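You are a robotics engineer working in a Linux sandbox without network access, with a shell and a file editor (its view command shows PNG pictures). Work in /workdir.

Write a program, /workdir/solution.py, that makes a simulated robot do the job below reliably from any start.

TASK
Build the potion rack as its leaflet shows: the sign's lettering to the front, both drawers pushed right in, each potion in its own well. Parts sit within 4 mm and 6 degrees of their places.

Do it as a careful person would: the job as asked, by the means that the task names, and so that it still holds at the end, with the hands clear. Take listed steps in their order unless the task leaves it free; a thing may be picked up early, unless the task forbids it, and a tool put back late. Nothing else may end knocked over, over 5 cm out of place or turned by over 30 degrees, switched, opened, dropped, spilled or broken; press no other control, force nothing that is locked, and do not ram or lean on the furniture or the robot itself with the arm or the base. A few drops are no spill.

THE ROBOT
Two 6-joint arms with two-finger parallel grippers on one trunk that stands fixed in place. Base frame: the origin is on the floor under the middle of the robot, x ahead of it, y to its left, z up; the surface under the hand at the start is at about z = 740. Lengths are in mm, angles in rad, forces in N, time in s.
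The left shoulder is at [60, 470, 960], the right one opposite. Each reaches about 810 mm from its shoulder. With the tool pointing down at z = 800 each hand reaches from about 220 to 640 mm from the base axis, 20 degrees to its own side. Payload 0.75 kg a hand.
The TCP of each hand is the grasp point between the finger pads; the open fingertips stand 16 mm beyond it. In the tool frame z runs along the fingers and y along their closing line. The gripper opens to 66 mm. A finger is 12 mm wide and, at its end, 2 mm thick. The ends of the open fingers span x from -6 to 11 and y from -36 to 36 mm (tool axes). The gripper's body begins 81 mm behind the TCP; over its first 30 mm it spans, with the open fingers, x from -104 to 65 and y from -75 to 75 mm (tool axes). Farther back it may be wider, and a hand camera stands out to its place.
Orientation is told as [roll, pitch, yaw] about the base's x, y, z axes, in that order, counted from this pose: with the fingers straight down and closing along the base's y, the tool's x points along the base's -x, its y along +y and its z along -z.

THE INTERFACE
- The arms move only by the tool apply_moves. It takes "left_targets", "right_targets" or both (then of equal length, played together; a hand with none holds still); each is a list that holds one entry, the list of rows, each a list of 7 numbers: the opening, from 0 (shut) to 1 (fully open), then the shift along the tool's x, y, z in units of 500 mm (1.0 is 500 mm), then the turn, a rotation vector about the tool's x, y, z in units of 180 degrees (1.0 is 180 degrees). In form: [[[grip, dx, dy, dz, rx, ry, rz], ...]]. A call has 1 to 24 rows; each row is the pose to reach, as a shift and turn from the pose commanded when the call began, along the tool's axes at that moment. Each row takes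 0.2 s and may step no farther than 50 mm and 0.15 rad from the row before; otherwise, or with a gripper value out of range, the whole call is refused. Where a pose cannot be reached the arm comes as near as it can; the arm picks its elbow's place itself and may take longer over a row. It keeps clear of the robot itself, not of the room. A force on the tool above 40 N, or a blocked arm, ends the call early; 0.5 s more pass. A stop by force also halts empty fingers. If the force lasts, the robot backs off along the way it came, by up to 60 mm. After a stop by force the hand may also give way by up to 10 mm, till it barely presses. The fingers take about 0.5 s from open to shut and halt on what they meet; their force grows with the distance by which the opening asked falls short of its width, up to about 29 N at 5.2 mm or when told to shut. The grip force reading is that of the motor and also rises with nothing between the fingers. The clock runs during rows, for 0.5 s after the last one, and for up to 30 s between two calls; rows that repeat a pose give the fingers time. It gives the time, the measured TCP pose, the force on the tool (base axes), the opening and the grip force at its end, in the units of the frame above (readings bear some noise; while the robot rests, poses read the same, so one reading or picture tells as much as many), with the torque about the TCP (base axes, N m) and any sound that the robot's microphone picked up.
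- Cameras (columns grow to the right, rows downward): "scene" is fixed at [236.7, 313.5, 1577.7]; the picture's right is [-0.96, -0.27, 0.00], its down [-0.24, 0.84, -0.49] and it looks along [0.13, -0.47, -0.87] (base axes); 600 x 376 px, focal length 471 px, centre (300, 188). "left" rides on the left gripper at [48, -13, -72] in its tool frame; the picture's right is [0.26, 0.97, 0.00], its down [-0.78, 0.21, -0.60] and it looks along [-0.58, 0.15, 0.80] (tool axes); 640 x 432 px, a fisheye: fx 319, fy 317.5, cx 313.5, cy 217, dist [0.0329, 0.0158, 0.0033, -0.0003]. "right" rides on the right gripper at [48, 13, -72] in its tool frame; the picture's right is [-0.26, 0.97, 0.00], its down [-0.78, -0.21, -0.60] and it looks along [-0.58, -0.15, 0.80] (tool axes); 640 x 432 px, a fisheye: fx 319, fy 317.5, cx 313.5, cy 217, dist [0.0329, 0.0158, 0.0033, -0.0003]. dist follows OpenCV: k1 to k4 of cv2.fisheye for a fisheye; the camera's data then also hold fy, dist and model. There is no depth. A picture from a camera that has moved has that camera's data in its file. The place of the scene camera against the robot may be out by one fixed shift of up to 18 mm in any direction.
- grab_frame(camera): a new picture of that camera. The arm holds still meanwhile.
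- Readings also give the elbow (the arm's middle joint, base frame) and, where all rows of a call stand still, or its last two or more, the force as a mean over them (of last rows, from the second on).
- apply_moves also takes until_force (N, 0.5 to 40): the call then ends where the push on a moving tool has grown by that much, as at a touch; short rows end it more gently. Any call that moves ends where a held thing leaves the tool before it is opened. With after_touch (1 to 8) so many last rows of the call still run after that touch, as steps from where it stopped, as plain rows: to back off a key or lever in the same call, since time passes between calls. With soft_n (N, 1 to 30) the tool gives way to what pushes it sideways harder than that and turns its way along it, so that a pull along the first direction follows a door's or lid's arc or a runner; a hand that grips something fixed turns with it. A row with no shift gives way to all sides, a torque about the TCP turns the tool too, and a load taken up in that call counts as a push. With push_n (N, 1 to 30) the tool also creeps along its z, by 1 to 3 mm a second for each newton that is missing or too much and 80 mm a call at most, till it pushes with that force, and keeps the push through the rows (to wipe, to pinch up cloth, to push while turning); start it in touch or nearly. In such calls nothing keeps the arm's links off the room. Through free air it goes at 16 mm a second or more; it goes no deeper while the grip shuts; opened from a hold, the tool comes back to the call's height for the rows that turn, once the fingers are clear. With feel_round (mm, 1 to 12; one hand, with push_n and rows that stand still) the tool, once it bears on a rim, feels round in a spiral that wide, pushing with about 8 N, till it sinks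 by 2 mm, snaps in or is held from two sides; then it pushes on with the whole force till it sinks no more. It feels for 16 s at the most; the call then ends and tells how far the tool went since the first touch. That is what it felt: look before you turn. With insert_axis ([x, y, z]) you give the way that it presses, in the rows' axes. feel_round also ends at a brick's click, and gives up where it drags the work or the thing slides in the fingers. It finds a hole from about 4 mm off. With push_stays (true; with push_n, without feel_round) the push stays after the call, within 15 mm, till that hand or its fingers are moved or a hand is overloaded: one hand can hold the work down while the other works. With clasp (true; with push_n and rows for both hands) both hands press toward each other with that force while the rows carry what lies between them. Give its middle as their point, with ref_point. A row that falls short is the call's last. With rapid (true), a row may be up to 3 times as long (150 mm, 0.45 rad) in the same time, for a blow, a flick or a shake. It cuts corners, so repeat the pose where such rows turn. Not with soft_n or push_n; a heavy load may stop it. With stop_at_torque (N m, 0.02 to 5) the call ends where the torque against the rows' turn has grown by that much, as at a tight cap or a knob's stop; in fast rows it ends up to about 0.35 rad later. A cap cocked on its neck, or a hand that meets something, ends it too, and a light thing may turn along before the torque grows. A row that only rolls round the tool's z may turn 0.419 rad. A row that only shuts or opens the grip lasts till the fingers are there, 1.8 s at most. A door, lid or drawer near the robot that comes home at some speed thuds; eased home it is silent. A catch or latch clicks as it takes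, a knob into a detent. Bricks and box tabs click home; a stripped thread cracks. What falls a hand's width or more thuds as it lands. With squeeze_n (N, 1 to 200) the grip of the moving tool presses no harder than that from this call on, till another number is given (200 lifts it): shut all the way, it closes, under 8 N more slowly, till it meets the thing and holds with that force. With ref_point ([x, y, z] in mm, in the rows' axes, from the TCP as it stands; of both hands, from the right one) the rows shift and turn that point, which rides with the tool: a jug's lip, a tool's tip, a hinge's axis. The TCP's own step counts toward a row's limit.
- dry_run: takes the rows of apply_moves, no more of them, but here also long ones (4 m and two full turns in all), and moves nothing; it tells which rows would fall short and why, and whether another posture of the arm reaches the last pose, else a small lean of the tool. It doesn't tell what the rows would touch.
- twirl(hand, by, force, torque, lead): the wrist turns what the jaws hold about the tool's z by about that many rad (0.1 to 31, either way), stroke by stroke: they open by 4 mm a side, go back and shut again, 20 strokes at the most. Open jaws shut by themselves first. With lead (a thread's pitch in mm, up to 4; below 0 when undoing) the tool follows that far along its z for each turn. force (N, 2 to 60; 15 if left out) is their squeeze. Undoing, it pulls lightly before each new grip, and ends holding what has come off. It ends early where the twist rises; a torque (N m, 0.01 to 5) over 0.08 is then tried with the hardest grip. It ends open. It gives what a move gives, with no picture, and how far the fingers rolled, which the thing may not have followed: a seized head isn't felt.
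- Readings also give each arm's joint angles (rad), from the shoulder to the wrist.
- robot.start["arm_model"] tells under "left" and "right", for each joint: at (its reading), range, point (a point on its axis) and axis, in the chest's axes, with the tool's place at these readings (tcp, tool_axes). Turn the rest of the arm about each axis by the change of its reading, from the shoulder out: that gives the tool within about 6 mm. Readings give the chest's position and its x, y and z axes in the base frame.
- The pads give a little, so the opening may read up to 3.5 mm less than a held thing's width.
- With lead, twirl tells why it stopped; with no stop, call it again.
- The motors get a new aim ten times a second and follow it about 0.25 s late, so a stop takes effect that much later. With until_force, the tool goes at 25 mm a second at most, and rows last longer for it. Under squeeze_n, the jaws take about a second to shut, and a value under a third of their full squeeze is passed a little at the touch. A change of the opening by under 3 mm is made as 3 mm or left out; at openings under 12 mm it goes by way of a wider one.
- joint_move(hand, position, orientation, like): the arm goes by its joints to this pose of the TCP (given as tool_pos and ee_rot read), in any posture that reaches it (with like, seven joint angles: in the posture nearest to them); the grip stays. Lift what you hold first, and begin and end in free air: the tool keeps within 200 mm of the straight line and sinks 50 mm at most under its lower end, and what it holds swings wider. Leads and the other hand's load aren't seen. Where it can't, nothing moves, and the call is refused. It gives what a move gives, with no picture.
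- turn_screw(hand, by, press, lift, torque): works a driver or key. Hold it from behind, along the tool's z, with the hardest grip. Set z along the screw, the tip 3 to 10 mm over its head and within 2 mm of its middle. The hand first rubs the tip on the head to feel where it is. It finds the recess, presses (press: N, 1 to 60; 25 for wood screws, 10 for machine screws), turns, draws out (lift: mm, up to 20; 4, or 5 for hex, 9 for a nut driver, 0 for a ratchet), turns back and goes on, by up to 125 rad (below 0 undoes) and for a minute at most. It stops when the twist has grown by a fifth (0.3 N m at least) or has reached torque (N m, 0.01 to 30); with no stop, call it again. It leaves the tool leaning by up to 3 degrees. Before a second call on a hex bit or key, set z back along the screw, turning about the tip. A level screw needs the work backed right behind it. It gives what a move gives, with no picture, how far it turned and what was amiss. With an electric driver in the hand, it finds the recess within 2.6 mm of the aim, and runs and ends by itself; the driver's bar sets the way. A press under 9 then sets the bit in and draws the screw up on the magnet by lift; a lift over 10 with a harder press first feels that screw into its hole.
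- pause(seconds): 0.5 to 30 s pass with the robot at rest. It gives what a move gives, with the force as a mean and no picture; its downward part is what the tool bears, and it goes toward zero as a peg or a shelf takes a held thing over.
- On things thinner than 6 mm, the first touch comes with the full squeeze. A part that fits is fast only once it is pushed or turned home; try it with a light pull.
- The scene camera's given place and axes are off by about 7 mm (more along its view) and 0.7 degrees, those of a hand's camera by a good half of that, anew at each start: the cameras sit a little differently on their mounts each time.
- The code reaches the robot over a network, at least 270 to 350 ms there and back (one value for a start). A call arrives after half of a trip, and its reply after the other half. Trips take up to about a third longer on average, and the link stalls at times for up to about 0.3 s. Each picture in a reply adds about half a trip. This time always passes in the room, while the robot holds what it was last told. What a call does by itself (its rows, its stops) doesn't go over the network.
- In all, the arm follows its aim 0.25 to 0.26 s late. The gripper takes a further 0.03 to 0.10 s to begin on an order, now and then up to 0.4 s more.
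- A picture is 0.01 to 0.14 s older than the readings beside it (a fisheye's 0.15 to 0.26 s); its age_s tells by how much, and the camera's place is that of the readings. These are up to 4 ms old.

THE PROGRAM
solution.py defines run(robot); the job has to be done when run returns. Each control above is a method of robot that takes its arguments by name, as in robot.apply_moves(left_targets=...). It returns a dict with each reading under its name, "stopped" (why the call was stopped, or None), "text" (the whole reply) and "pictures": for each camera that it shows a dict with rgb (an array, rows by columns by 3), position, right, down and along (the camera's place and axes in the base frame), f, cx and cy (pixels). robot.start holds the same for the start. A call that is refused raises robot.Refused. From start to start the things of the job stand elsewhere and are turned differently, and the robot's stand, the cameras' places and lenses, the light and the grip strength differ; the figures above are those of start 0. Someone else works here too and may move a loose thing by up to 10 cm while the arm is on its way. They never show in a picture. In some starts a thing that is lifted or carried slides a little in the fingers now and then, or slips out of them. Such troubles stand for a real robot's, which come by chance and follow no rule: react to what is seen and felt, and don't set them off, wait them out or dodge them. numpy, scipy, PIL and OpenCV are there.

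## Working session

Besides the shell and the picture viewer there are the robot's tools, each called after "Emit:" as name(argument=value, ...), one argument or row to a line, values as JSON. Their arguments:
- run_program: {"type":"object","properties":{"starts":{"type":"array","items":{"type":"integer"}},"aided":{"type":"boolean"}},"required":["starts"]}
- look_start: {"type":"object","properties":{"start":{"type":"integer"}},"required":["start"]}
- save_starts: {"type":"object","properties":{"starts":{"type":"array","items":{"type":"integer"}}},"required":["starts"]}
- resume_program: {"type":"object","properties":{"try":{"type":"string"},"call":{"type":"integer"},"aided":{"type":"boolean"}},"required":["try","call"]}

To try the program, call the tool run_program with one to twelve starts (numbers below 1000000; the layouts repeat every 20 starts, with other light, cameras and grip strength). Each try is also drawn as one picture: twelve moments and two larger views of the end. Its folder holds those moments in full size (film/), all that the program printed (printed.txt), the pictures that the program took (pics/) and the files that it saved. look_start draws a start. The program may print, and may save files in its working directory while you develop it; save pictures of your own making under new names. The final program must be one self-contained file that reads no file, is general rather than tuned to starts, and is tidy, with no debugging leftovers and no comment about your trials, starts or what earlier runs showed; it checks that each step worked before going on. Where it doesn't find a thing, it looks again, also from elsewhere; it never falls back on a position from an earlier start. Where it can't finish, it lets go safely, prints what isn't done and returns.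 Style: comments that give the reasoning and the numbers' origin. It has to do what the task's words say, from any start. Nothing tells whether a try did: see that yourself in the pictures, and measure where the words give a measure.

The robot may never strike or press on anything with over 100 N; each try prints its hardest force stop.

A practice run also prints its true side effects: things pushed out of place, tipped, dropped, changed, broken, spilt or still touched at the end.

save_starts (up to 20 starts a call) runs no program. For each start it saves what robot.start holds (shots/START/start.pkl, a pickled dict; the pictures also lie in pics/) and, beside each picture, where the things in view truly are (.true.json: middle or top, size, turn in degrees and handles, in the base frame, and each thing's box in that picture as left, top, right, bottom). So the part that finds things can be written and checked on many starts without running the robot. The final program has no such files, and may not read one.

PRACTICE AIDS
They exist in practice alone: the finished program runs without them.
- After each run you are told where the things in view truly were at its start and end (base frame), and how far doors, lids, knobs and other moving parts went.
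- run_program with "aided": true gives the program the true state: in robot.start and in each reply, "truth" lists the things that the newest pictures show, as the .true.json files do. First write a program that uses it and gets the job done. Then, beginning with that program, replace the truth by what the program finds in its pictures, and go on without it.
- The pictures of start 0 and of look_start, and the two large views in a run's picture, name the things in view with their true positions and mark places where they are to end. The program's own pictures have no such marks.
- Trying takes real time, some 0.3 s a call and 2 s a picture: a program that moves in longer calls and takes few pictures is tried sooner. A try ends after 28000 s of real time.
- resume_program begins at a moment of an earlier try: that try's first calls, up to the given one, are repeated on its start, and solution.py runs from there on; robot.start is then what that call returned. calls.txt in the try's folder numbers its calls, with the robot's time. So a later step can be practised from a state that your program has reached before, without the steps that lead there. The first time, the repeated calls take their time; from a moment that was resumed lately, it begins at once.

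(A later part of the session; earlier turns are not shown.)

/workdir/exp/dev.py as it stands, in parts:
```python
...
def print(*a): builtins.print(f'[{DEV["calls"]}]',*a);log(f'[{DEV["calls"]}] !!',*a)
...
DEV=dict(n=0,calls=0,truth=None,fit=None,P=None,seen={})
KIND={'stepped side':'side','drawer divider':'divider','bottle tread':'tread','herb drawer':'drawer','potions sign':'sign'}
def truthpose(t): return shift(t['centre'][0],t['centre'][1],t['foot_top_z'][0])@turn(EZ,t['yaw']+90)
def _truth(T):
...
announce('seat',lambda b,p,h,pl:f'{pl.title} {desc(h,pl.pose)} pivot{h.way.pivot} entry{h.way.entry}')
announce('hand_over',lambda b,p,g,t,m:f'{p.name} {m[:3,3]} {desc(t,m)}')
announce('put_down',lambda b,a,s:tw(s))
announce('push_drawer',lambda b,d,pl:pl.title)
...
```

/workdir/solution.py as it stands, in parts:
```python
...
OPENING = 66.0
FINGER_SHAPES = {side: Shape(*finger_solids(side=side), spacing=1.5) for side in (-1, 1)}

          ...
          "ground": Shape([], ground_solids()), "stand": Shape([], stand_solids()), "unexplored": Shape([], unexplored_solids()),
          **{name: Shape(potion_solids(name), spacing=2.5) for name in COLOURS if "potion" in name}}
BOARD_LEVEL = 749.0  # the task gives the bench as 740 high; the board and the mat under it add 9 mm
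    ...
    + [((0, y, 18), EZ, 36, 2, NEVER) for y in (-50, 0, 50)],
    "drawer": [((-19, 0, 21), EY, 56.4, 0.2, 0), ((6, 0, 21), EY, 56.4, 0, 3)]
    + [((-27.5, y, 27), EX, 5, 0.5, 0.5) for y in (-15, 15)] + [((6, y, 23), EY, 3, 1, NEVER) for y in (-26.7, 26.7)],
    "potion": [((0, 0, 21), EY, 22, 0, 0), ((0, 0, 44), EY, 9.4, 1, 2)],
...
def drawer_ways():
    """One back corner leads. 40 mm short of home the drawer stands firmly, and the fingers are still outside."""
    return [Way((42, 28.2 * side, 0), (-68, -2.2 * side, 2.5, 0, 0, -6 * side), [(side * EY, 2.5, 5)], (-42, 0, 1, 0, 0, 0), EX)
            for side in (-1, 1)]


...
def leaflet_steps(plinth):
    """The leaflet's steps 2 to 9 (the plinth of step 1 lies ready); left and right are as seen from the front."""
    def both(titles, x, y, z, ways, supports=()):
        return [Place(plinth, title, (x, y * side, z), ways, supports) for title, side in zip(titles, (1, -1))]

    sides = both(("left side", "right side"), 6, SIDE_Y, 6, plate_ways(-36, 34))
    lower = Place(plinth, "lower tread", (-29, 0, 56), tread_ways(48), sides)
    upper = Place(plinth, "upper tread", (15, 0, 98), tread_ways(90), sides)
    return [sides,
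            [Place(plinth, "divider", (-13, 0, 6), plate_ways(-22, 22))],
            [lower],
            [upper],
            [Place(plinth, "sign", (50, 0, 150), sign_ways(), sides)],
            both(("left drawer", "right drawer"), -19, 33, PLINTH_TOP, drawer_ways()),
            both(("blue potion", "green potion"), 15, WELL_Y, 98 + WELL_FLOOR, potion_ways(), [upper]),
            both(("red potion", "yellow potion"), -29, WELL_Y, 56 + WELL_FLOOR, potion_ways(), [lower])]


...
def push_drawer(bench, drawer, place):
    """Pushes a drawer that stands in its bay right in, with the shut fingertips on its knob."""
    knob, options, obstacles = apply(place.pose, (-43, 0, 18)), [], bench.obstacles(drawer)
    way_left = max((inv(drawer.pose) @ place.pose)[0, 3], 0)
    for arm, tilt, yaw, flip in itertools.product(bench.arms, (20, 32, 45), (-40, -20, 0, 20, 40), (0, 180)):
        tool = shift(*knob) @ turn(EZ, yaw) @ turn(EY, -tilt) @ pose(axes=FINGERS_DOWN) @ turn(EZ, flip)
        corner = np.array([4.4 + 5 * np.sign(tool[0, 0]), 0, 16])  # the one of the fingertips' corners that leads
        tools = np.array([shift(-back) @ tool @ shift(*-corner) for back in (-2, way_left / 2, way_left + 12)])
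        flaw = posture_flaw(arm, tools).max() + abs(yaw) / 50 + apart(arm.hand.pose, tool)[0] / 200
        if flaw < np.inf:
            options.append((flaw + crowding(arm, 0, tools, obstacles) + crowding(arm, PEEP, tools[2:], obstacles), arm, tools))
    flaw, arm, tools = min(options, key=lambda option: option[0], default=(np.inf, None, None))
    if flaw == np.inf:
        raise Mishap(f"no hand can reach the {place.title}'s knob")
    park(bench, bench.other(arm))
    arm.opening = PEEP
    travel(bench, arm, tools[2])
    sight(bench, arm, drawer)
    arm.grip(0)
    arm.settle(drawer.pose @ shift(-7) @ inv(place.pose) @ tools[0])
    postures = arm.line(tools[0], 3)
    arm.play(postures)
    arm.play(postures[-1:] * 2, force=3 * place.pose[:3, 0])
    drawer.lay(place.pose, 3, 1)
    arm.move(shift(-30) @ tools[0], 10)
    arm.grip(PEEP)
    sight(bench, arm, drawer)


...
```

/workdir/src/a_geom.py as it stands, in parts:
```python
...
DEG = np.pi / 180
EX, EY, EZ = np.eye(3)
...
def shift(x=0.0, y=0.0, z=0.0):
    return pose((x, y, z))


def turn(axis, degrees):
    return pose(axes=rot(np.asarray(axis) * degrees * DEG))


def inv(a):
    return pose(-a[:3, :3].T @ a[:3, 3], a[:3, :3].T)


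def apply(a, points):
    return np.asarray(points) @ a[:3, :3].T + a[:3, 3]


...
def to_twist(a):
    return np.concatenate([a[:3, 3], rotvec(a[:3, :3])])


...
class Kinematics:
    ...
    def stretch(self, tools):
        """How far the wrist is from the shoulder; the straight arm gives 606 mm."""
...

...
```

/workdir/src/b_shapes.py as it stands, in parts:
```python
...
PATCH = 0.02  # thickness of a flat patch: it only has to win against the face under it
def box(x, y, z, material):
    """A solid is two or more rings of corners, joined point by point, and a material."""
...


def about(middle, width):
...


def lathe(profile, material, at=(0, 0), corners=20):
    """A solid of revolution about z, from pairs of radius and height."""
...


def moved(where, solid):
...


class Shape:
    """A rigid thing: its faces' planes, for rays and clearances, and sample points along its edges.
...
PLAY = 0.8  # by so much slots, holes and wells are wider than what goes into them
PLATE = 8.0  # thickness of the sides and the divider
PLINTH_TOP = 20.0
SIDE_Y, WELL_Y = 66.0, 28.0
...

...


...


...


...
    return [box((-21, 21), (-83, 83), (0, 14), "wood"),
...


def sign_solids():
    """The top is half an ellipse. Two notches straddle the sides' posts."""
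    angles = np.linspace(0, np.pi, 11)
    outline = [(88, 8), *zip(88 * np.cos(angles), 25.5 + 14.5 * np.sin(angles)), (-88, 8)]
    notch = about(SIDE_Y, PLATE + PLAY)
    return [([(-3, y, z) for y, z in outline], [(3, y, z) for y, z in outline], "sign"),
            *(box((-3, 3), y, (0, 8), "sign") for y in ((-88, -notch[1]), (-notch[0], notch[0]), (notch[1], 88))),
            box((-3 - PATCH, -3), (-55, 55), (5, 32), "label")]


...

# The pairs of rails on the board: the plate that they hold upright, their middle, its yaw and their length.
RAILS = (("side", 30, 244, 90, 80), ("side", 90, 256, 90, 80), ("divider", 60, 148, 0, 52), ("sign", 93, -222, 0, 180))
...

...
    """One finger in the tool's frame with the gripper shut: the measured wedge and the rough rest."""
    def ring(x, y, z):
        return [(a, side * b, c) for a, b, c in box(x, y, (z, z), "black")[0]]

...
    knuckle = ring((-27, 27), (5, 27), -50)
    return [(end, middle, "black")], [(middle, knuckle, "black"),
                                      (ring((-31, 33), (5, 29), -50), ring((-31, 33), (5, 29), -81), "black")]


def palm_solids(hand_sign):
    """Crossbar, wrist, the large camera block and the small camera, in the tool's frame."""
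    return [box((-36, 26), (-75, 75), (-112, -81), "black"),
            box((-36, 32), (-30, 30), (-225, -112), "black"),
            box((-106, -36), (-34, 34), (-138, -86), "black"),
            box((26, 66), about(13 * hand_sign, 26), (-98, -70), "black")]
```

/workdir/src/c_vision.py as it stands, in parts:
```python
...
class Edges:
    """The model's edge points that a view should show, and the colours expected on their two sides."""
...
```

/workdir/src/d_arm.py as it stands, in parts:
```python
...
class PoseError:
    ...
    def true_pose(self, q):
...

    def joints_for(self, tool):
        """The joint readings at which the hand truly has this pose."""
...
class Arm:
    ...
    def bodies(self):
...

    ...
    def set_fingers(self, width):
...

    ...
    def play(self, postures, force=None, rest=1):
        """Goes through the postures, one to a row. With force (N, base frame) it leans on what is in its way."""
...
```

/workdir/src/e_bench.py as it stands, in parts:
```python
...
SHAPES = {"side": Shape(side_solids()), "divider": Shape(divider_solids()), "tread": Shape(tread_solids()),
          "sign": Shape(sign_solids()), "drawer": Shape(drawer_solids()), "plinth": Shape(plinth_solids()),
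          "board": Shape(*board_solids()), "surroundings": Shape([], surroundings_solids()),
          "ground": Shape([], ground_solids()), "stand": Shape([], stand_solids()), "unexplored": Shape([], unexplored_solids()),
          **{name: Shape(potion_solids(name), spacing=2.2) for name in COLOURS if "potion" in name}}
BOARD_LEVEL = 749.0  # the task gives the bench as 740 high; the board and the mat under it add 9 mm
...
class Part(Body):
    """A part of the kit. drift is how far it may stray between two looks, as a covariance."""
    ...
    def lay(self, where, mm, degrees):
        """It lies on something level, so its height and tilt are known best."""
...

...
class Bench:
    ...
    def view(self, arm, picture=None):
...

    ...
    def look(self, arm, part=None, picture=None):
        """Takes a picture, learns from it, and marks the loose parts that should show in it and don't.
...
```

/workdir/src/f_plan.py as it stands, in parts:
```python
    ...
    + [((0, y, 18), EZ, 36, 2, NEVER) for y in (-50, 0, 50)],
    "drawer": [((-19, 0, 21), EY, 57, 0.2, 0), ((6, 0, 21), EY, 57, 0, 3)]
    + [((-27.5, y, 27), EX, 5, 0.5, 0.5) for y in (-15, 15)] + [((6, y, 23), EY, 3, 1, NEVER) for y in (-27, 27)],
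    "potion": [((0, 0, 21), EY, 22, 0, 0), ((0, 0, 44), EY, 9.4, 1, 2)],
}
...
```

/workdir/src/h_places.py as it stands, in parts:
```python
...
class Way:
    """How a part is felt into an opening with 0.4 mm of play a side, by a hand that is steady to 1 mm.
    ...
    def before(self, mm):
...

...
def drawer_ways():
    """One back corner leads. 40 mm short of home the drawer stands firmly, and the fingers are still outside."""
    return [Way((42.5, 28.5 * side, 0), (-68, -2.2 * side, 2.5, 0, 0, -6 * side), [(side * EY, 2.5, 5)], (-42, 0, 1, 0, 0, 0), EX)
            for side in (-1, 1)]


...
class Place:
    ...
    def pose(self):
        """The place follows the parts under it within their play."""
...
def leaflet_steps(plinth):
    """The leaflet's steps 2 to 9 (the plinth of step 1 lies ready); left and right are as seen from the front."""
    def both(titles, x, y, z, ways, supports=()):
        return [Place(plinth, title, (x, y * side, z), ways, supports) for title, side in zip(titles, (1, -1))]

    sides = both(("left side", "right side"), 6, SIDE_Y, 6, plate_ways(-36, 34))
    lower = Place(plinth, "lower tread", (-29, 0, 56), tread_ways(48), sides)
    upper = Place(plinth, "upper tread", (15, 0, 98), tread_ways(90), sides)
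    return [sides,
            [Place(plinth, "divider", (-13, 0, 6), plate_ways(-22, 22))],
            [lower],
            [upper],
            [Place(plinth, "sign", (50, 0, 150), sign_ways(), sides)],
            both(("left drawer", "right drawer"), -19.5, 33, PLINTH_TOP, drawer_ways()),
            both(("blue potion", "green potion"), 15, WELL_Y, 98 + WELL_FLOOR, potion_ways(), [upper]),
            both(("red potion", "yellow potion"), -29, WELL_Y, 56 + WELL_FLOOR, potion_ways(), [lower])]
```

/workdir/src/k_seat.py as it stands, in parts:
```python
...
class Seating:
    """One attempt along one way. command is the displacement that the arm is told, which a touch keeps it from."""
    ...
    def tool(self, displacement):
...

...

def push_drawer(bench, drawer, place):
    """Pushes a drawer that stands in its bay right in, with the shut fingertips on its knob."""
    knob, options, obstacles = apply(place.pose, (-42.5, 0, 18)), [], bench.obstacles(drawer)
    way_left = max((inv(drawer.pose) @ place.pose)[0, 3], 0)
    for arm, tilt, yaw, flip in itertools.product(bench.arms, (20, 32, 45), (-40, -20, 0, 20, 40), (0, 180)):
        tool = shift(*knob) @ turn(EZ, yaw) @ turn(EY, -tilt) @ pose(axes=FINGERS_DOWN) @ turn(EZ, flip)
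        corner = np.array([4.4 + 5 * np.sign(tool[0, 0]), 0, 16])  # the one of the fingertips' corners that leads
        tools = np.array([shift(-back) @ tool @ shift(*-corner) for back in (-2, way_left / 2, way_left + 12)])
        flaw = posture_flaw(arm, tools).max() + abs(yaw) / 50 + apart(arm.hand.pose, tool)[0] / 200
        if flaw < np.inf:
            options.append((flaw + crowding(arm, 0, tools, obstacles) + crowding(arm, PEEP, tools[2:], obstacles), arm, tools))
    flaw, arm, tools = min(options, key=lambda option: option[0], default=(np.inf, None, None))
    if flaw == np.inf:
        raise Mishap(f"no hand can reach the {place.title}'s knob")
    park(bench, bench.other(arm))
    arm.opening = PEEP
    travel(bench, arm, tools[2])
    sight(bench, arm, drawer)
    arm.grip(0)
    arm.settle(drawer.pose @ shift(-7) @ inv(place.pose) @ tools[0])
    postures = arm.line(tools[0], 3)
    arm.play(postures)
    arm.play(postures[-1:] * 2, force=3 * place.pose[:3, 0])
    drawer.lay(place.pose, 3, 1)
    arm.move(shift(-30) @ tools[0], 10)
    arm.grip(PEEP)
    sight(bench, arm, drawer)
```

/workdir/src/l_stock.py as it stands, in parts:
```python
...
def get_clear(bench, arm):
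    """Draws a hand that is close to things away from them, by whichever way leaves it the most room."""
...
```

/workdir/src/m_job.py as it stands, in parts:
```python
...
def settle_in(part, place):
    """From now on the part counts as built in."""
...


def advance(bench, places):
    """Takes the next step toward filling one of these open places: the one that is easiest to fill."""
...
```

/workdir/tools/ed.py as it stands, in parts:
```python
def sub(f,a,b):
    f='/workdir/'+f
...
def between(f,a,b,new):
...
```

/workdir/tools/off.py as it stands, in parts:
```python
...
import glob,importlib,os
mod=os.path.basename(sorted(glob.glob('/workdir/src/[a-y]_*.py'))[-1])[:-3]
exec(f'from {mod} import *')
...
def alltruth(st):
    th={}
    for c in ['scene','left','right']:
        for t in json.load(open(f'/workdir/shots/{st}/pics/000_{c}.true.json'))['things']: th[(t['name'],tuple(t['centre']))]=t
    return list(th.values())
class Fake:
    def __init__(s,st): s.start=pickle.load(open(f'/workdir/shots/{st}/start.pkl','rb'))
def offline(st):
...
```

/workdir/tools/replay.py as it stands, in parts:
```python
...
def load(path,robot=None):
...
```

```bash
cd /workdir && ./py - <<'E'
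from ed import *
f='src/b_shapes.py'
between(f,'def plinth_solids','# The pairs of rails','''def plinth_solids():
    """Three slots take the plates' tabs, and a rib stops the drawers."""
    patch = PLINTH_TOP, PLINTH_TOP + PATCH
    return [box((-80, 80), (-95, 95), (0, PLINTH_TOP), "plinth"),
            box((23, 28), (-58, 58), (PLINTH_TOP, 30), "plinth"),
            box(about(-13, 44 + PLAY), about(0, PLATE + PLAY), patch, "slot"),
            *(box(about(5, 70 + PLAY), about(y, PLATE + PLAY), patch, "slot") for y in (-SIDE_Y, SIDE_Y))]


def side_solids():
    """The tab, two steps and the post, then the treads' two pegs and the prongs of the sign's fork."""
    outline = (((-36, 34), (0, 14)), ((-56, -12), (14, 50)), ((-12, 32), (14, 92)), ((32, 56), (14, 152)),
               ((-42, -28), (50, 62)), ((2, 16), (92, 104)), ((32, 40.6), (152, 164)), ((47.4, 56), (152, 164)))
    return [box(x, about(0, PLATE), z, "green") for x, z in outline]


def divider_solids():
    return [box((-22, 22), about(0, PLATE), (0, 14), "green"), box((-35, 35), about(0, PLATE), (14, 49), "green")]


def tread_solids():
    top, bottom = (14, 14 + PATCH), (-PATCH, 0)
    return [box((-21, 21), (-83, 83), (0, 14), "wood"),
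            *(box(about(0, 14 + PLAY), about(y, PLATE + PLAY), z, "hole")
              for y in (-SIDE_Y, SIDE_Y) for z in (top, bottom)),
            *(lathe([(11.8, z) for z in top], "well", (0, y), 12) for y in (-WELL_Y, WELL_Y))]


def sign_solids():
    """The top is half an ellipse. Two notches straddle the sides' posts."""
    angles = np.linspace(0, np.pi, 11)
    outline = [(88, 8), *zip(88 * np.cos(angles), 25.5 + 14.5 * np.sin(angles)), (-88, 8)]
    notch = about(SIDE_Y, PLATE + PLAY)
    return [([(-3, y, z) for y, z in outline], [(3, y, z) for y, z in outline], "sign"),
            *(box((-3, 3), y, (0, 8), "sign") for y in ((-88, -notch[1]), (-notch[0], notch[0]), (notch[1], 88))),
            box((-3 - PATCH, -3), (-55, 55), (5, 32), "label")]


def drawer_solids():
    """Three walls, the floor, the front and its knob."""
    forward = shift(z=18) @ turn(EY, 90)
    return [box((-25, 42.5), (-28.5, -25.5), (0, 31), "wood"),
            box((-25, 42.5), (25.5, 28.5), (0, 31), "wood"),
            box((39.5, 42.5), (-25.5, 25.5), (0, 31), "wood"),
            box((-25, 39.5), (-25.5, 25.5), (0, 3.5), "floor"),
            box((-29.7, -25), (-28.5, 28.5), (0, 34), "purple"),
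            moved(forward, lathe(((6, -42.5), (6, -36)), "wood", corners=14)),
            moved(forward, lathe(((3, -36), (3, -29.7)), "wood", corners=12))]


def potion_solids(name):
    """Body, neck, lip and cork."""
    return [lathe(((10.85, 0), (10.85, 28), (9, 32.8), (5.9, 36.5), (4.3, 37.6)), name),
            lathe(((4.3, 37.6), (4.3, 42.9)), name, corners=14),
            lathe(((4.3, 42.9), (5.6, 43.7)), name, corners=14),
            lathe(((3.4, 43.7), (4.2, 50)), "cork", corners=14)]


''')
between(f,'def finger_solids','def palm_solids','''def finger_solids(side):
    """One finger in the tool's frame with the gripper shut: the measured wedge and the rough rest."""
    def ring(x, y, z):
        return [(a, side * b, c) for a, b, c in box(x, y, (z, z), "black")[0]]

    end, middle = ring((-0.6, 9.3), (-0.3, 1.3), 16), ring((-13.2, 16.8), (3.1, 15.9), -20)
    knuckle = ring((-27, 27), (5, 27), -50)
    return [(end, middle, "black")], [(middle, knuckle, "black"),
                                      (ring((-31, 33), (5, 29), -50), ring((-31, 33), (5, 29), -81), "black")]


''')
sub('src/d_arm.py','finger_solids(side=side)','finger_solids(side)')
sub('src/f_plan.py','finger_solids(side=side)','finger_solids(side)')
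sub('src/f_plan.py','''[((-19, 0, 21), EY, 56.4, 0.2, 0), ((6, 0, 21), EY, 56.4, 0, 3)]''','''[((-19, 0, 21), EY, 57, 0.2, 0), ((6, 0, 21), EY, 57, 0, 3)]''')
sub('src/f_plan.py','for y in (-26.7, 26.7)','for y in (-27, 27)')
sub('src/f_plan.py','((0, 0, 44), EY, 9.4, 1, 2)','((0, 0, 44), EY, 9.4, 1, 2)')
sub('src/h_places.py','Way((42, 28.2 * side, 0)','Way((42.5, 28.5 * side, 0)')
sub('src/h_places.py','-19, 33, PLINTH_TOP','-19.5, 33, PLINTH_TOP')
sub('src/k_seat.py','apply(place.pose, (-43, 0, 18))','apply(place.pose, (-42.5, 0, 18))')
sub('src/e_bench.py','Shape(potion_solids(name), spacing=2.5)','Shape(potion_solids(name), spacing=2.2)')
E
cat tmp/det.py | head -30; cat tmp/plan.py; cat tools/build.py
```

```text
from off import *
from dv import draw,grid
def setup(st):
    b=Bench(Fake(st));T=alltruth(st);parts=[]
    for t in T:
        n=KIND.get(t['name'],t['name'])
        if n=='potion rack plinth': b.plinth.local=truthpose(t)
        elif n in SHAPES: p=Part(n);p.lay(truthpose(t),.3,.3);parts.append(p)
    if not any(p.name=='divider' for p in parts): p=Part('divider');p.lay(b.plinth.pose@shift(60,148,0),.5,.5);parts.append(p)
    b.parts=parts;return b
if __name__=='__main__':
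  for st in map(int,sys.argv[1:]):
    b=setup(st);parts=b.parts
    for a in b.arms:
        pic=b.robot.start['pictures'][a.name];b.parts=parts
        b.calibrate_camera(a,pic);v=b.view(a,pic);f=b.fit(a,v);b.keep(a,f)
        vis=[p for p in parts if f.support(p)[0]>=12];print(st,a.name,'cast',v.cast*10,f.support(*b.things))
        b.parts=[];t=time.time();S=Search(v,b.bodies,b.plinth.pose[2,3]);print('  init %.1f'%(time.time()-t))
        for n in dict.fromkeys(p.name for p in vis):
            t=time.time();sug=S.suggestions(n,[np.eye(4)]);m=SHAPES[n].middle
            for p in vis:
                if p.name==n:
                    d=[(np.linalg.norm(apply(w,m)-apply(p.pose,m)),min(apart(w@tw_,p.pose)[1] for tw_ in symmetries_of(n))) for w in sug]
                    k=int(np.argmin([x+y for x,y in d])) if d else None
                    print(f'   {n:14s} n={f.support(p)[0]:3d} {time.time()-t:.1f}s rank {k}/{len(sug)}',np.array(d[k]) if d else '')
from off import *
def desc(h,where=None):
    g=h.grasp;s=f"{h.arm.name[0].upper()} {h.flaw:.1f} p{g.pinch.round()}"
    if where is not None:
        T=where@h.twin@g.tool;s+=f" z{(T[:3,2]*10).round()} cam{(T[:3,0]*10).round()} str{h.arm.kinematics.stretch(T):.0f}"
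    return s.replace('. ',' ').replace('.]',']').replace('  ',' ')
for st in map(int,sys.argv[1:]):
    b=offline(st);print('--- start',st,b.plinth.pose[:2,3]);left=list(b.parts)
    for pl in rack_places():
        pl.pose=b.plinth.pose@pl.local;t=time.time()
        c=[p for p in left if p.name==pl.name]
        rs=[(plan_route(b,p,pl),p) for p in c];rs=[x for x in rs if x[0]]
        if not rs: print(pl.title,'NO ROUTE');p=c[0]
        else:
            r,p=min(rs,key=lambda x:x[0].flaw)
            s=f"{pl.title:13s} {r.flaw:5.1f} {time.time()-t:4.1f}s {desc(r.first,p.pose)}"
            if r.seat: s+=' -> '+desc(r.seat,pl.pose)
            elif r.taker: s+=' HANDOVER '+desc(seatings(b,p,pl,[(r.taker.arm,r.taker.grasp)])[0],pl.pose)
            else:
                p.local=r.spot;r2=plan_route(b,p,pl);s+=f' SPOT {r.spot[:2,3].round()} '+(desc(r2.seat,pl.pose) if r2.seat else '???')
            print(s,flush=True)
        left.remove(p);p.local=pl.pose@shift(40*(pl.name=="drawer"))
import sys,glob,re,os
os.chdir('/workdir')
files=sorted(glob.glob('src/[a-y]_*.py'))
out=''
for f in files:
    t=open(f).read()
    t=re.sub(r'^from [a-y]_\w+ import \*\n+','',t,flags=re.M)
    out+=('\n\n' if out else '')+t
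for name in sys.argv[1:]:
    out+='\n\n'+re.sub(r'^from [a-y]_\w+ import \*\n+','',open(f'exp/{name}.py').read(),flags=re.M)
open('solution.py','w').write(out)
compile(out,'solution.py','exec');print(len(out.splitlines()),'lines')
```

```bash
cd /workdir && cat > tmp/sim.py <<'E'
"""Whole job with perfect kinematics and no pictures: tests the planners."""
import sys,re,glob
src=''.join(re.sub(r'^from [a-y]_\w+ import \*\n+','',open(f).read(),flags=re.M)+'\n' for f in sorted(glob.glob('/workdir/src/[a-y]_*.py')))
exec(compile(src,'sol','exec'))
import pickle,json,time
np.set_printoptions(precision=1,suppress=True,linewidth=200)
KIND={'stepped side':'side','drawer divider':'divider','bottle tread':'tread','herb drawer':'drawer','potions sign':'sign'}
def truthpose(t): return shift(t['centre'][0],t['centre'][1],t['foot_top_z'][0])@turn(EZ,t['yaw']+90)
def tw(T): t=to_twist(T);return np.r_[t[:3],t[3:]/DEG]
class Fake:
    def __init__(s,st): s.start=pickle.load(open(f'/workdir/shots/{st}/start.pkl','rb'))
def truth(st):
    th={}
    for c in ['scene','left','right']:
        for t in json.load(open(f'/workdir/shots/{st}/pics/000_{c}.true.json'))['things']: th[(t['name'],tuple(t['centre']))]=t
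    return list(th.values())
def setup(st):
    b=Bench(Fake(st));parts=[]
    for t in truth(st):
        n=KIND.get(t['name'],t['name'])
        if n=='potion rack plinth': b.plinth.local=truthpose(t)
        elif n in SHAPES: p=Part(n);p.lay(truthpose(t),.3,.3);parts.append(p)
    if not any(p.name=='divider' for p in parts): p=Part('divider');p.lay(b.plinth.pose@shift(60,148,0),.5,.5);parts.append(p)
    b.parts=parts;b.missing=[];return b
OUT=[]
def _play(self,postures,force=None,rest=1):
    self.q=np.array(postures[-1]);self.read=self.kinematics.tool(self.q);self.hand.local=self.error.true_pose(self.q)
    if not self.held: self.width=self.opening;self.set_fingers(self.width)
Arm.play=_play;Arm.resync=lambda s:None
def _grip(self,o):
    self.opening=o;self.width=o if o else max(getattr(self,'want',1)-1,0);self.set_fingers(self.width)
Arm.grip=_grip
_close=close_on
def close_on(b,p,h): h.arm.want=h.grasp.width;return _close(b,p,h)
def _look(self,arm,part=None,picture=None):
    if part:
        v=self.view(arm,self.robot.start['pictures'][arm.name]);e=Edges(v,self.bodies,self.things);w=np.minimum(e.contrast/4,1)**2
        n=w[e.owner==self.bodies.index(part)].sum();m=w[np.isin(e.owner,[self.bodies.index(x) for x in self.landmarks])].sum()
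        part.seen=n>=10;OUT.append(f'{n:.0f}/{m:.0f}')
Bench.look=_look
def _run(self):
    self.land=None
    for d in (self.way.before(20),self.way.entry,self.way.end):
        self.arm.play([self.arm.error.joints_for(self.tool(d))]);self.bench.look(self.arm,self.part)
    return True
Seating.run=_run
def desc(h,where=None):
    g=h.grasp;s=f"{h.arm.name[0].upper()} {h.flaw:.1f} p{g.pinch.round()}"
    if where is not None:
        T=where@h.twin@g.tool;s+=f" z{(T[:3,2]*10).round()} c{(T[:3,0]*10).round()} s{h.arm.kinematics.stretch(T):.0f}"
    return re.sub(' +',' ',s.replace('. ',' ').replace('.]',']').replace('-0 ','0 ').replace('[ ','['))
def announce(name,fn):
    old=globals()[name]
    def new(*a,**k):
        OUT.append(fn(*a,**k));return old(*a,**k)
    globals()[name]=new
announce('pick_up',lambda b,p,h:f'PICK {desc(h,p.pose)}')
announce('seat',lambda b,p,h,pl:f'SEAT {desc(h,pl.pose)}')
announce('hand_over',lambda b,p,g,t,m:f'HANDOVER {desc(t,m)}')
announce('put_down',lambda b,a,s:f'PUT {tw(inv(b.plinth.pose)@s)[[0,1,5]]}')
announce('push_drawer',lambda b,d,pl:'PUSH')
def simulate(b,verbose=True):
    steps=leaflet_steps(b.plinth);res=[]
    for step in steps:
        for _ in step:
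            t=time.time();OUT.clear();before=[p for p in step if not p.part]
            for k in range(8):
                try: advance(b,[p for p in step if not p.part])
                except Mishap as e: OUT.append(f'!!MISHAP {e}');[get_clear(b,a) for a in b.arms]
                except Stuck as e: OUT.append(f'!!STUCK {e}');break
                if any(p.part for p in before): break
            done=[p for p in before if p.part]
            if not done:
                pl=before[0];p=next((a.held for a in b.arms if a.held),None) or next(p for p in b.parts if p.name==pl.name and not p.place)
                for a in b.arms: a.held=None
                p.lay(pl.pose,.3,.3);settle_in(p,pl);done=[pl];OUT.append('!!FORCED')
            print(f'{done[0].title:13s} {time.time()-t:3.0f}s',*OUT,flush=True)
if __name__=='__main__':
    for st in map(int,sys.argv[1:]):
        b=setup(st);print('--- start',st,b.plinth.pose[:2,3],len(b.parts));simulate(b)
E
(OMP_NUM_THREADS=1 OPENBLAS_NUM_THREADS=1 ./py tmp/sim.py 6 0 1 2 3 4 5 7 8 9 > tmp/simA.txt 2>&1 &) ; OMP_NUM_THREADS=1 OPENBLAS_NUM_THREADS=1 timeout 560 ./py tmp/sim.py 10 11 12 13 14 15 16 17 18 19 > tmp/simB.txt 2>&1; head -14 tmp/simA.txt | cut -c1-260; grep -c . tmp/sim?.txt; grep -h -e '---' -e '!!' -e Error tmp/simA.txt tmp/simB.txt | cut -c1-250
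```

```text
--- start 6 [528.  20.] 12
left side       4s PICK L 0.7 p[-22 0 38] z[0 -9 -5] c[0 5 -9] s502 84/84 79/79 31/80 SEAT L 0.8 p[-22 0 38] z[9 0 -5] c[-5 0 -9] s474 52/122 52/177 33/157 106/223
right side      4s PICK L 0.2 p[22 0 76] z[0 -7 -7] c[0 7 -7] s559 60/135 66/118 32/152 HANDOVER R 0.0 p[-22 0 38] z[0 6 -8] c[0 8 6] s451 39/123 87/276 94/240 62/189 SEAT R 0.5 p[-22 0 38] z[5 0 -9] c[9 0 5] s545 62/139 62/135 46/118 69/228
divider         1s PICK L 0.9 p[-24 0 34] z[5 0 -9] c[-9 0 -5] s503 48/148 52/79 30/87 SEAT L 0.6 p[-24 0 34] z[5 0 -9] c[-9 0 -5] s558 32/243 30/165 22/88 52/193
lower tread     6s PICK L 1.4 p[0 20 8] z[ 0 -1 -10] c[0 10 -1] s456 91/268 87/175 99/161 SEAT L 5.8 p[0 20 8] z[ 0 -1 -10] c[0 10 -1] s602 107/135 106/134 109/158 110/260
upper tread     1s !!STUCK there is no way to bring the upper tread to its place !!FORCED
sign            2s PICK R 2.4 p[ 0 -48 25] z[ 0 3 -10] c[0 10 3] s584 29/25 32/17 43/12 HANDOVER L 0.0 p[0 24 26] z[0 -6 -8] c[0 8 -6] s528 42/280 120/345 125/310 96/233 SEAT L 1.9 p[0 24 26] z[0 -9 -5] c[0 5 -9] s578 97/118 94/139 40/108 110/125
right drawer    3s PICK R 0.6 p[-28 15 27] z[0 3 -10] c[-2 10 3] s519 101/44 98/30 68/35 SEAT R 1.3 p[-28 15 27] z[ 0 3 -10] c[0 10 3] s591 73/55 67/63 48/68 61/156 PUSH 131/289 92/299
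left drawer     1s !!STUCK there is no way to bring the left drawer to its place !!FORCED
green potion    5s PICK R 1.0 p[0 0 21] z[8 2 -5] c[-5 -1 -9] s314 80/379 75/278 80/405 SEAT R 2.3 p[0 0 21] z[9 0 -5] c[-5 0 -9] s553 80/229 63/252 48/258 56/339
blue potion     3s PICK R 0.4 p[0 0 21] z[-2 8 -5] c[1 -5 -9] s417 84/162 79/132 81/179 SEAT R 4.4 p[0 0 21] z[8 2 -5] c[-5 -1 -9] s564 80/302 66/303 50/263 61/397
yellow potion   5s PICK R 0.3 p[0 0 21] z[8 -4 -5] c[-4 2 -9] s483 76/260 74/153 76/169 SEAT R 2.2 p[0 0 21] z[9 0 -5] c[-5 0 -9] s530 71/298 68/351 49/385 41/516
red potion      4s PICK R 0.3 p[0 0 21] z[-2 8 -5] c[1 -5 -9] s428 81/167 76/117 78/175 SEAT R 4.0 p[0 0 21] z[8 2 -5] c[-5 -1 -9] s541 77/406 71/390 51/378 45/557
--- start 0 [ 428. -130.] 12
tmp/simA.txt:130
tmp/simB.txt:126
--- start 6 [528.  20.] 12
upper tread     1s !!STUCK there is no way to bring the upper tread to its place !!FORCED
left drawer     1s !!STUCK there is no way to bring the left drawer to its place !!FORCED
--- start 0 [ 428. -130.] 12
--- start 1 [478. -80.] 12
--- start 2 [ 478. -130.] 12
--- start 3 [478.  20.] 12
upper tread     4s !!STUCK there is no way to bring the upper tread to its place !!FORCED
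--- start 4 [478.  70.] 12
left drawer     1s !!STUCK there is no way to bring the left drawer to its place !!FORCED
--- start 5 [478.  20.] 12
upper tread     5s !!STUCK there is no way to bring the upper tread to its place !!FORCED
--- start 7 [428.  20.] 12
--- start 8 [ 478. -130.] 12
--- start 9 [478.  70.] 12
left drawer     1s !!STUCK there is no way to bring the left drawer to its place !!FORCED
--- start 10 [478. -80.] 12
--- start 11 [428. -30.] 12
--- start 12 [428. -80.] 12
--- start 13 [428.  70.] 12
left drawer     2s !!STUCK there is no way to bring the left drawer to its place !!FORCED
--- start 14 [478. -80.] 12
--- start 15 [428. -80.] 12
--- start 16 [428. -30.] 12
--- start 17 [428. -30.] 12
--- start 18 [ 478. -130.] 12
--- start 19 [478. -80.] 12
```

```bash
cd /workdir && grep -h -e '---' -e tread -e drawer tmp/simA.txt tmp/simB.txt | sed -E 's/ [0-9]+\/[0-9]+//g' | cut -c1-200
```

```text
--- start 6 [528.  20.] 12
lower tread     6s PICK L 1.4 p[0 20 8] z[ 0 -1 -10] c[0 10 -1] s456 SEAT L 5.8 p[0 20 8] z[ 0 -1 -10] c[0 10 -1] s602
upper tread     1s !!STUCK there is no way to bring the upper tread to its place !!FORCED
right drawer    3s PICK R 0.6 p[-28 15 27] z[0 3 -10] c[-2 10 3] s519 SEAT R 1.3 p[-28 15 27] z[ 0 3 -10] c[0 10 3] s591 PUSH
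left drawer     1s !!STUCK there is no way to bring the left drawer to its place !!FORCED
--- start 0 [ 428. -130.] 12
lower tread     8s PICK R 1.2 p[0 20 8] z[0 0 -10] c[ 0 -10 -0] s520 SEAT R 1.4 p[0 20 8] z[ 0 0 -10] c[0 -10 -0] s474
upper tread     8s PICK L 1.0 p[0 0 8] z[ 0 0 -10] c[0 10 -0] s495 PUT [-140.  120.    0.] PICK R 1.0 p[0 0 8] z[ 0 0 -10] c[0 -10 0] s518 SEAT R 0.3 p[0 0 8] z[ 0 0 -10] c[ 0 -10 0] s526
left drawer     2s PICK R 0.5 p[-28 -15 27] z[-1 -2 -10] c[-2 -9 3] s368 SEAT R 1.5 p[-28 -15 27] z[ 0 -3 -10] c[ 0 -10 3] s528 PUSH
right drawer    2s PICK R 1.3 p[-28 -15 27] z[ 0 -3 -10] c[ 2 -10 3] s388 SEAT R 1.5 p[-28 -15 27] z[ 0 -3 -10] c[ 0 -10 3] s477 PUSH
--- start 1 [478. -80.] 12
lower tread    10s PICK R 1.2 p[0 20 8] z[ 0 0 -10] c[-2 -10 -0] s546 SEAT R 1.4 p[0 20 8] z[ 0 0 -10] c[0 -10 -0] s544
upper tread    10s PICK L 1.0 p[0 0 8] z[ 0 0 -10] c[0 10 -0] s494 PUT [-140.   90.    0.] PICK R 1.1 p[0 0 8] z[ 0 1 -10] c[ 0 -10 -1] s535 SEAT R 0.9 p[0 0 8] z[ 0 1 -10] c[0 -10 -1] s577
left drawer     2s PICK R 0.5 p[-28 15 27] z[-2 1 -10] c[-8 5 3] s430 SEAT R 1.2 p[-28 15 27] z[ 0 3 -10] c[0 10 3] s532 PUSH
right drawer    3s PICK R 0.6 p[-28 15 27] z[0 3 -10] c[-2 10 3] s429 SEAT R 1.4 p[-28 15 27] z[ 0 3 -10] c[0 10 3] s487 PUSH
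--- start 2 [ 478. -130.] 12
lower tread     9s PICK R 1.7 p[0 20 8] z[0 0 -10] c[ 1 -10 -0] s571 SEAT R 1.4 p[0 20 8] z[ 0 0 -10] c[0 -10 -0] s510
upper tread     9s PICK L 1.0 p[0 0 8] z[ 0 0 -10] c[0 10 -0] s529 PUT [-140.  150.    0.] PICK R 1.1 p[0 0 8] z[ 0 1 -10] c[0 -10 -1] s543 SEAT R 0.3 p[0 0 8] z[ 0 1 -10] c[0 -10 -1] s547
left drawer     2s PICK R 0.6 p[-28 15 27] z[0 3 -10] c[-2 10 3] s411 SEAT R 1.3 p[-28 15 27] z[ 0 3 -10] c[0 10 3] s497 PUSH
right drawer    2s PICK R 0.5 p[-28 -15 27] z[-1 -2 -10] c[-2 -9 3] s415 SEAT R 1.5 p[-28 -15 27] z[ 0 -3 -10] c[ 0 -10 3] s512 PUSH
--- start 3 [478.  20.] 12
lower tread     5s PICK L 1.4 p[0 10 8] z[0 1 -10] c[ 3 -10 -1] s450 SEAT L 2.4 p[0 10 8] z[ 0 -1 -10] c[0 10 -1] s574
upper tread     4s !!STUCK there is no way to bring the upper tread to its place !!FORCED
right drawer    2s PICK R 0.6 p[-28 15 27] z[0 3 -10] c[-2 10 3] s477 SEAT R 1.2 p[-28 15 27] z[ 0 3 -10] c[0 10 3] s557 PUSH
left drawer     1s PICK R 1.1 p[-28 15 27] z[ 1 2 -10] c[2 9 3] s419 SEAT R 2.5 p[-28 15 27] z[ 0 3 -10] c[0 10 3] s607 PUSH
--- start 4 [478.  70.] 12
lower tread     5s PICK L 1.3 p[0 20 8] z[ 0 0 -10] c[0 -10 -0] s415 SEAT L 1.4 p[0 20 8] z[ 0 0 -10] c[0 10 -0] s551
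upper tread     2s PICK L 1.2 p[0 0 8] z[ 0 1 -10] c[4 9 1] s370 SEAT L 1.1 p[0 0 8] z[ 0 -1 -10] c[ 0 -10 1] s578
right drawer    3s PICK R 0.6 p[-28 15 27] z[0 3 -10] c[-2 10 3] s507 SEAT R 1.6 p[-28 15 27] z[ 0 3 -10] c[0 10 3] s595 PUSH
left drawer     1s !!STUCK there is no way to bring the left drawer to its place !!FORCED
--- start 5 [478.  20.] 12
lower tread     5s PICK L 1.3 p[0 10 8] z[0 -1 -10] c[1 10 -1] s437 SEAT L 2.4 p[0 10 8] z[ 0 -1 -10] c[0 10 -1] s574
upper tread     5s !!STUCK there is no way to bring the upper tread to its place !!FORCED
right drawer    1s PICK R 0.6 p[-28 15 27] z[0 3 -10] c[-2 10 3] s477 SEAT R 1.2 p[-28 15 27] z[ 0 3 -10] c[0 10 3] s557 PUSH
left drawer     1s PICK R 1.1 p[-28 15 27] z[ 1 2 -10] c[2 9 3] s419 SEAT R 2.5 p[-28 15 27] z[ 0 3 -10] c[0 10 3] s607 PUSH
--- start 7 [428.  20.] 12
lower tread     5s PICK L 1.4 p[0 20 8] z[ 0 0 -10] c[0 -10 -0] s399 SEAT L 1.4 p[0 20 8] z[ 0 0 -10] c[0 10 -0] s555
upper tread     3s PICK L 1.2 p[0 0 8] z[ 0 1 -10] c[0 10 1] s352 SEAT L 1.0 p[0 0 8] z[ 0 -1 -10] c[ 0 -10 1] s576
right drawer    2s PICK R 0.7 p[-28 15 27] z[0 3 -10] c[-2 10 3] s437 SEAT R 1.3 p[-28 15 27] z[ 0 3 -10] c[0 10 3] s525 PUSH
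left drawer     1s PICK R 2.0 p[-28 15 27] z[ 1 2 -10] c[2 9 3] s375 SEAT R 1.3 p[-28 15 27] z[ 0 3 -10] c[0 10 3] s578 PUSH
--- start 8 [ 478. -130.] 12
lower tread    11s PICK R 2.8 p[0 20 8] z[ 0 1 -10] c[-1 -10 -1] s585 SEAT R 3.0 p[0 20 8] z[ 0 -1 -10] c[0 10 -1] s550
upper tread     8s PICK L 1.0 p[0 0 8] z[ 0 0 -10] c[0 10 -0] s529 PUT [-140.  150.    0.] PICK R 1.1 p[0 0 8] z[ 0 1 -10] c[0 -10 -1] s543 SEAT R 0.3 p[0 0 8] z[ 0 1 -10] c[0 -10 -1] s547
left drawer     2s PICK R 0.5 p[-28 -15 27] z[-1 -2 -10] c[-2 -9 3] s415 SEAT R 1.5 p[-28 -15 27] z[ 0 -3 -10] c[ 0 -10 3] s559 PUSH
right drawer    3s PICK R 1.9 p[-28 -15 27] z[ 0 -3 -10] c[ 2 -10 3] s431 SEAT R 1.5 p[-28 -15 27] z[ 0 -3 -10] c[ 0 -10 3] s512 PUSH
--- start 9 [478.  70.] 12
lower tread     4s PICK L 1.4 p[0 20 8] z[0 0 -10] c[ 2 -10 -0] s393 SEAT L 1.4 p[0 20 8] z[ 0 0 -10] c[0 10 -0] s551
upper tread     3s PICK L 1.3 p[0 0 8] z[ 0 1 -10] c[2 10 1] s360 SEAT L 1.1 p[0 0 8] z[ 0 -1 -10] c[ 0 -10 1] s578
right drawer    3s PICK R 0.9 p[-28 15 27] z[ 1 2 -10] c[2 9 3] s443 SEAT R 1.6 p[-28 15 27] z[ 0 3 -10] c[0 10 3] s595 PUSH
left drawer     1s !!STUCK there is no way to bring the left drawer to its place !!FORCED
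--- start 10 [478. -80.] 12
lower tread     9s PICK R 1.7 p[0 10 8] z[ 0 1 -10] c[0 -10 -1] s572 SEAT R 2.2 p[0 10 8] z[ 0 1 -10] c[0 -10 -1] s532
upper tread     8s PICK L 1.0 p[0 0 8] z[0 0 -10] c[1 10 -0] s480 PUT [-140.   90.    0.] PICK R 1.1 p[0 0 8] z[ 0 1 -10] c[ 0 -10 -1] s535 SEAT R 0.9 p[0 0 8] z[ 0 1 -10] c[0 -10 -1] s577
left drawer     2s PICK R 0.6 p[-28 15 27] z[0 3 -10] c[-2 10 3] s429 SEAT R 1.2 p[-28 15 27] z[ 0 3 -10] c[0 10 3] s532 PUSH
right drawer    2s PICK R 1.0 p[-28 -15 27] z[-1 -2 -10] c[-2 -9 3] s433 SEAT R 1.5 p[-28 -15 27] z[ 0 -3 -10] c[ 0 -10 3] s548 PUSH
--- start 11 [428. -30.] 12
lower tread     4s PICK L 1.4 p[0 10 8] z[ 0 1 -10] c[-2 -10 -1] s429 SEAT L 2.8 p[0 10 8] z[ 0 -1 -10] c[0 10 -1] s580
upper tread     9s PICK L 1.3 p[0 0 8] z[ 0 0 -10] c[0 10 0] s368 PUT [-140.    0.  180.] PICK R 1.1 p[0 0 8] z[0 -1 -10] c[0 -10 1] s524 SEAT R 0.7 p[0 0 8] z[ 0 1 -10] c[0 10 1] s569
left drawer     2s PICK R 0.7 p[-28 15 27] z[0 3 -10] c[-2 10 3] s408 SEAT R 1.2 p[-28 15 27] z[ 0 3 -10] c[0 10 3] s537 PUSH
right drawer    1s PICK R 0.5 p[-28 -15 27] z[-1 -2 -10] c[-2 -9 3] s412 SEAT R 1.5 p[-28 -15 27] z[ 0 -3 -10] c[ 0 -10 3] s554 PUSH
--- start 12 [428. -80.] 12
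lower tread    23s PICK L 1.1 p[0 0 8] z[ 0 0 -10] c[2 10 0] s393 PUT [-140.   90.  180.] PICK R 1.2 p[0 20 8] z[0 0 -10] c[0 -10 -0] s517 SEAT R 1.4 p[0 20 8] z[ 0 0 -10] c[0 -10 -0] s509
upper tread    11s PICK L 1.0 p[0 0 8] z[0 0 -10] c[2 10 -0] s491 PUT [-140.   90.    0.] PICK R 1.0 p[0 0 8] z[0 0 -10] c[0 -10 -0] s535 SEAT R 0.4 p[0 0 8] z[ 0 0 -10] c[0 -10 -0] s560
right drawer    3s PICK R 0.5 p[-28 -15 27] z[-1 -2 -10] c[-2 -9 3] s387 SEAT R 1.5 p[-28 -15 27] z[ 0 -3 -10] c[ 0 -10 3] s515 PUSH
left drawer     2s PICK R 0.8 p[-28 15 27] z[0 3 -10] c[-2 10 3] s383 SEAT R 1.4 p[-28 15 27] z[ 0 3 -10] c[0 10 3] s498 PUSH
--- start 13 [428.  70.] 12
lower tread     5s PICK L 2.0 p[0 20 8] z[ 0 0 -10] c[0 -10 -0] s371 SEAT L 1.4 p[0 20 8] z[ 0 0 -10] c[0 10 -0] s517
upper tread     4s PICK L 1.8 p[0 0 8] z[ 0 1 -10] c[1 10 1] s312 SEAT L 0.5 p[0 0 8] z[ 0 -1 -10] c[ 0 -10 1] s541
right drawer    4s PICK R 0.6 p[-28 15 27] z[0 3 -10] c[-2 10 3] s470 SEAT R 1.3 p[-28 15 27] z[ 0 3 -10] c[0 10 3] s565 PUSH
left drawer     2s !!STUCK there is no way to bring the left drawer to its place !!FORCED
--- start 14 [478. -80.] 12
lower tread     8s PICK R 1.5 p[0 0 8] z[ 0 1 -10] c[-2 -10 -1] s570 SEAT R 1.9 p[0 0 8] z[ 0 1 -10] c[0 -10 -1] s538
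upper tread     8s PICK L 1.0 p[0 0 8] z[ 0 0 -10] c[0 10 -0] s494 PUT [-140.   90.    0.] PICK R 1.1 p[0 0 8] z[ 0 1 -10] c[0 -10 -1] s535 SEAT R 0.9 p[0 0 8] z[ 0 1 -10] c[0 -10 -1] s577
left drawer     2s PICK R 0.7 p[-28 15 27] z[0 3 -10] c[-2 10 3] s429 SEAT R 1.2 p[-28 15 27] z[ 0 3 -10] c[0 10 3] s532 PUSH
right drawer    2s PICK R 1.0 p[-28 -15 27] z[-1 -2 -10] c[-2 -9 3] s433 SEAT R 1.5 p[-28 -15 27] z[ 0 -3 -10] c[ 0 -10 3] s548 PUSH
--- start 15 [428. -80.] 12
lower tread    19s PICK L 1.0 p[0 0 8] z[ 0 0 -10] c[0 10 0] s408 PUT [-140.   90.  180.] PICK R 1.2 p[0 20 8] z[0 0 -10] c[ 0 -10 -0] s517 SEAT R 1.4 p[0 20 8] z[ 0 0 -10] c[0 -10 -0] s509
upper tread     9s PICK L 1.0 p[0 0 8] z[ 0 0 -10] c[0 10 -0] s458 PUT [-140.   90.    0.] PICK R 1.0 p[0 0 8] z[ 0 0 -10] c[0 -10 0] s535 SEAT R 0.4 p[0 0 8] z[ 0 0 -10] c[ 0 -10 0] s560
right drawer    2s PICK R 0.5 p[-28 -15 27] z[-1 -2 -10] c[-2 -9 3] s387 SEAT R 1.5 p[-28 -15 27] z[ 0 -3 -10] c[ 0 -10 3] s515 PUSH
left drawer     1s PICK R 0.8 p[-28 15 27] z[0 3 -10] c[-2 10 3] s383 SEAT R 1.4 p[-28 15 27] z[ 0 3 -10] c[0 10 3] s498 PUSH
--- start 16 [428. -30.] 12
lower tread     6s PICK L 1.3 p[0 10 8] z[ 0 1 -10] c[-3 -9 -1] s412 SEAT L 2.8 p[0 10 8] z[ 0 -1 -10] c[0 10 -1] s580
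upper tread    10s PICK L 1.3 p[0 0 8] z[ 0 0 -10] c[0 10 0] s368 PUT [-140.    0.  180.] PICK R 1.1 p[0 0 8] z[0 -1 -10] c[0 -10 1] s524 SEAT R 0.7 p[0 0 8] z[ 0 1 -10] c[0 10 1] s569
left drawer     2s PICK R 0.7 p[-28 15 27] z[0 3 -10] c[-2 10 3] s408 SEAT R 1.2 p[-28 15 27] z[ 0 3 -10] c[0 10 3] s537 PUSH
right drawer    1s PICK R 0.5 p[-28 -15 27] z[-2 -1 -10] c[-9 -3 3] s441 SEAT R 1.5 p[-28 -15 27] z[ 0 -3 -10] c[ 0 -10 3] s555 PUSH
--- start 17 [428. -30.] 12
lower tread     4s PICK L 1.4 p[0 10 8] z[ 0 1 -10] c[0 -10 -1] s443 SEAT L 2.8 p[0 10 8] z[ 0 -1 -10] c[0 10 -1] s580
upper tread    10s PICK L 1.3 p[0 0 8] z[ 0 0 -10] c[0 10 0] s368 PUT [-140.    0.  180.] PICK R 1.1 p[0 0 8] z[0 -1 -10] c[0 -10 1] s524 SEAT R 0.7 p[0 0 8] z[ 0 1 -10] c[0 10 1] s569
left drawer     2s PICK R 0.5 p[-28 15 27] z[-2 -2 -10] c[-8 -6 3] s431 SEAT R 1.2 p[-28 15 27] z[ 0 3 -10] c[0 10 3] s538 PUSH
right drawer    1s PICK R 0.7 p[-28 15 27] z[0 3 -10] c[-2 10 3] s408 SEAT R 1.4 p[-28 15 27] z[ 0 3 -10] c[0 10 3] s486 PUSH
--- start 18 [ 478. -130.] 12
lower tread     9s PICK R 1.2 p[0 20 8] z[ 0 0 -10] c[0 -10 -0] s459 SEAT R 1.4 p[0 20 8] z[ 0 0 -10] c[0 -10 -0] s511
upper tread     9s PICK L 1.0 p[0 0 8] z[ 0 0 -10] c[0 10 -0] s529 PUT [-140.  150.    0.] PICK R 1.1 p[0 0 8] z[ 0 1 -10] c[0 -10 -1] s543 SEAT R 0.3 p[0 0 8] z[ 0 1 -10] c[0 -10 -1] s547
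left drawer     2s PICK R 0.6 p[-28 15 27] z[0 3 -10] c[-2 10 3] s411 SEAT R 1.3 p[-28 15 27] z[ 0 3 -10] c[0 10 3] s498 PUSH
right drawer    2s PICK R 0.5 p[-28 -15 27] z[-1 -2 -10] c[-2 -9 3] s415 SEAT R 1.5 p[-28 -15 27] z[ 0 -3 -10] c[ 0 -10 3] s512 PUSH
--- start 19 [478. -80.] 12
lower tread     7s PICK R 1.3 p[0 20 8] z[ 0 0 -10] c[-2 -10 -0] s398 SEAT R 1.4 p[0 20 8] z[ 0 0 -10] c[0 -10 -0] s544
upper tread     8s PICK L 1.0 p[0 0 8] z[ 0 0 -10] c[-7 7 -0] s450 PUT [-140.   90.    0.] PICK R 1.1 p[0 0 8] z[ 0 1 -10] c[0 -10 -1] s535 SEAT R 0.9 p[0 0 8] z[ 0 1 -10] c[0 -10 -1] s577
right drawer    2s PICK R 0.5 p[-28 -15 27] z[-1 -2 -10] c[-2 -9 3] s432 SEAT R 1.5 p[-28 -15 27] z[ 0 -3 -10] c[ 0 -10 3] s547 PUSH
left drawer     1s PICK R 2.3 p[-28 15 27] z[0 3 -10] c[-2 10 3] s428 SEAT R 1.2 p[-28 15 27] z[ 0 3 -10] c[0 10 3] s532 PUSH
```

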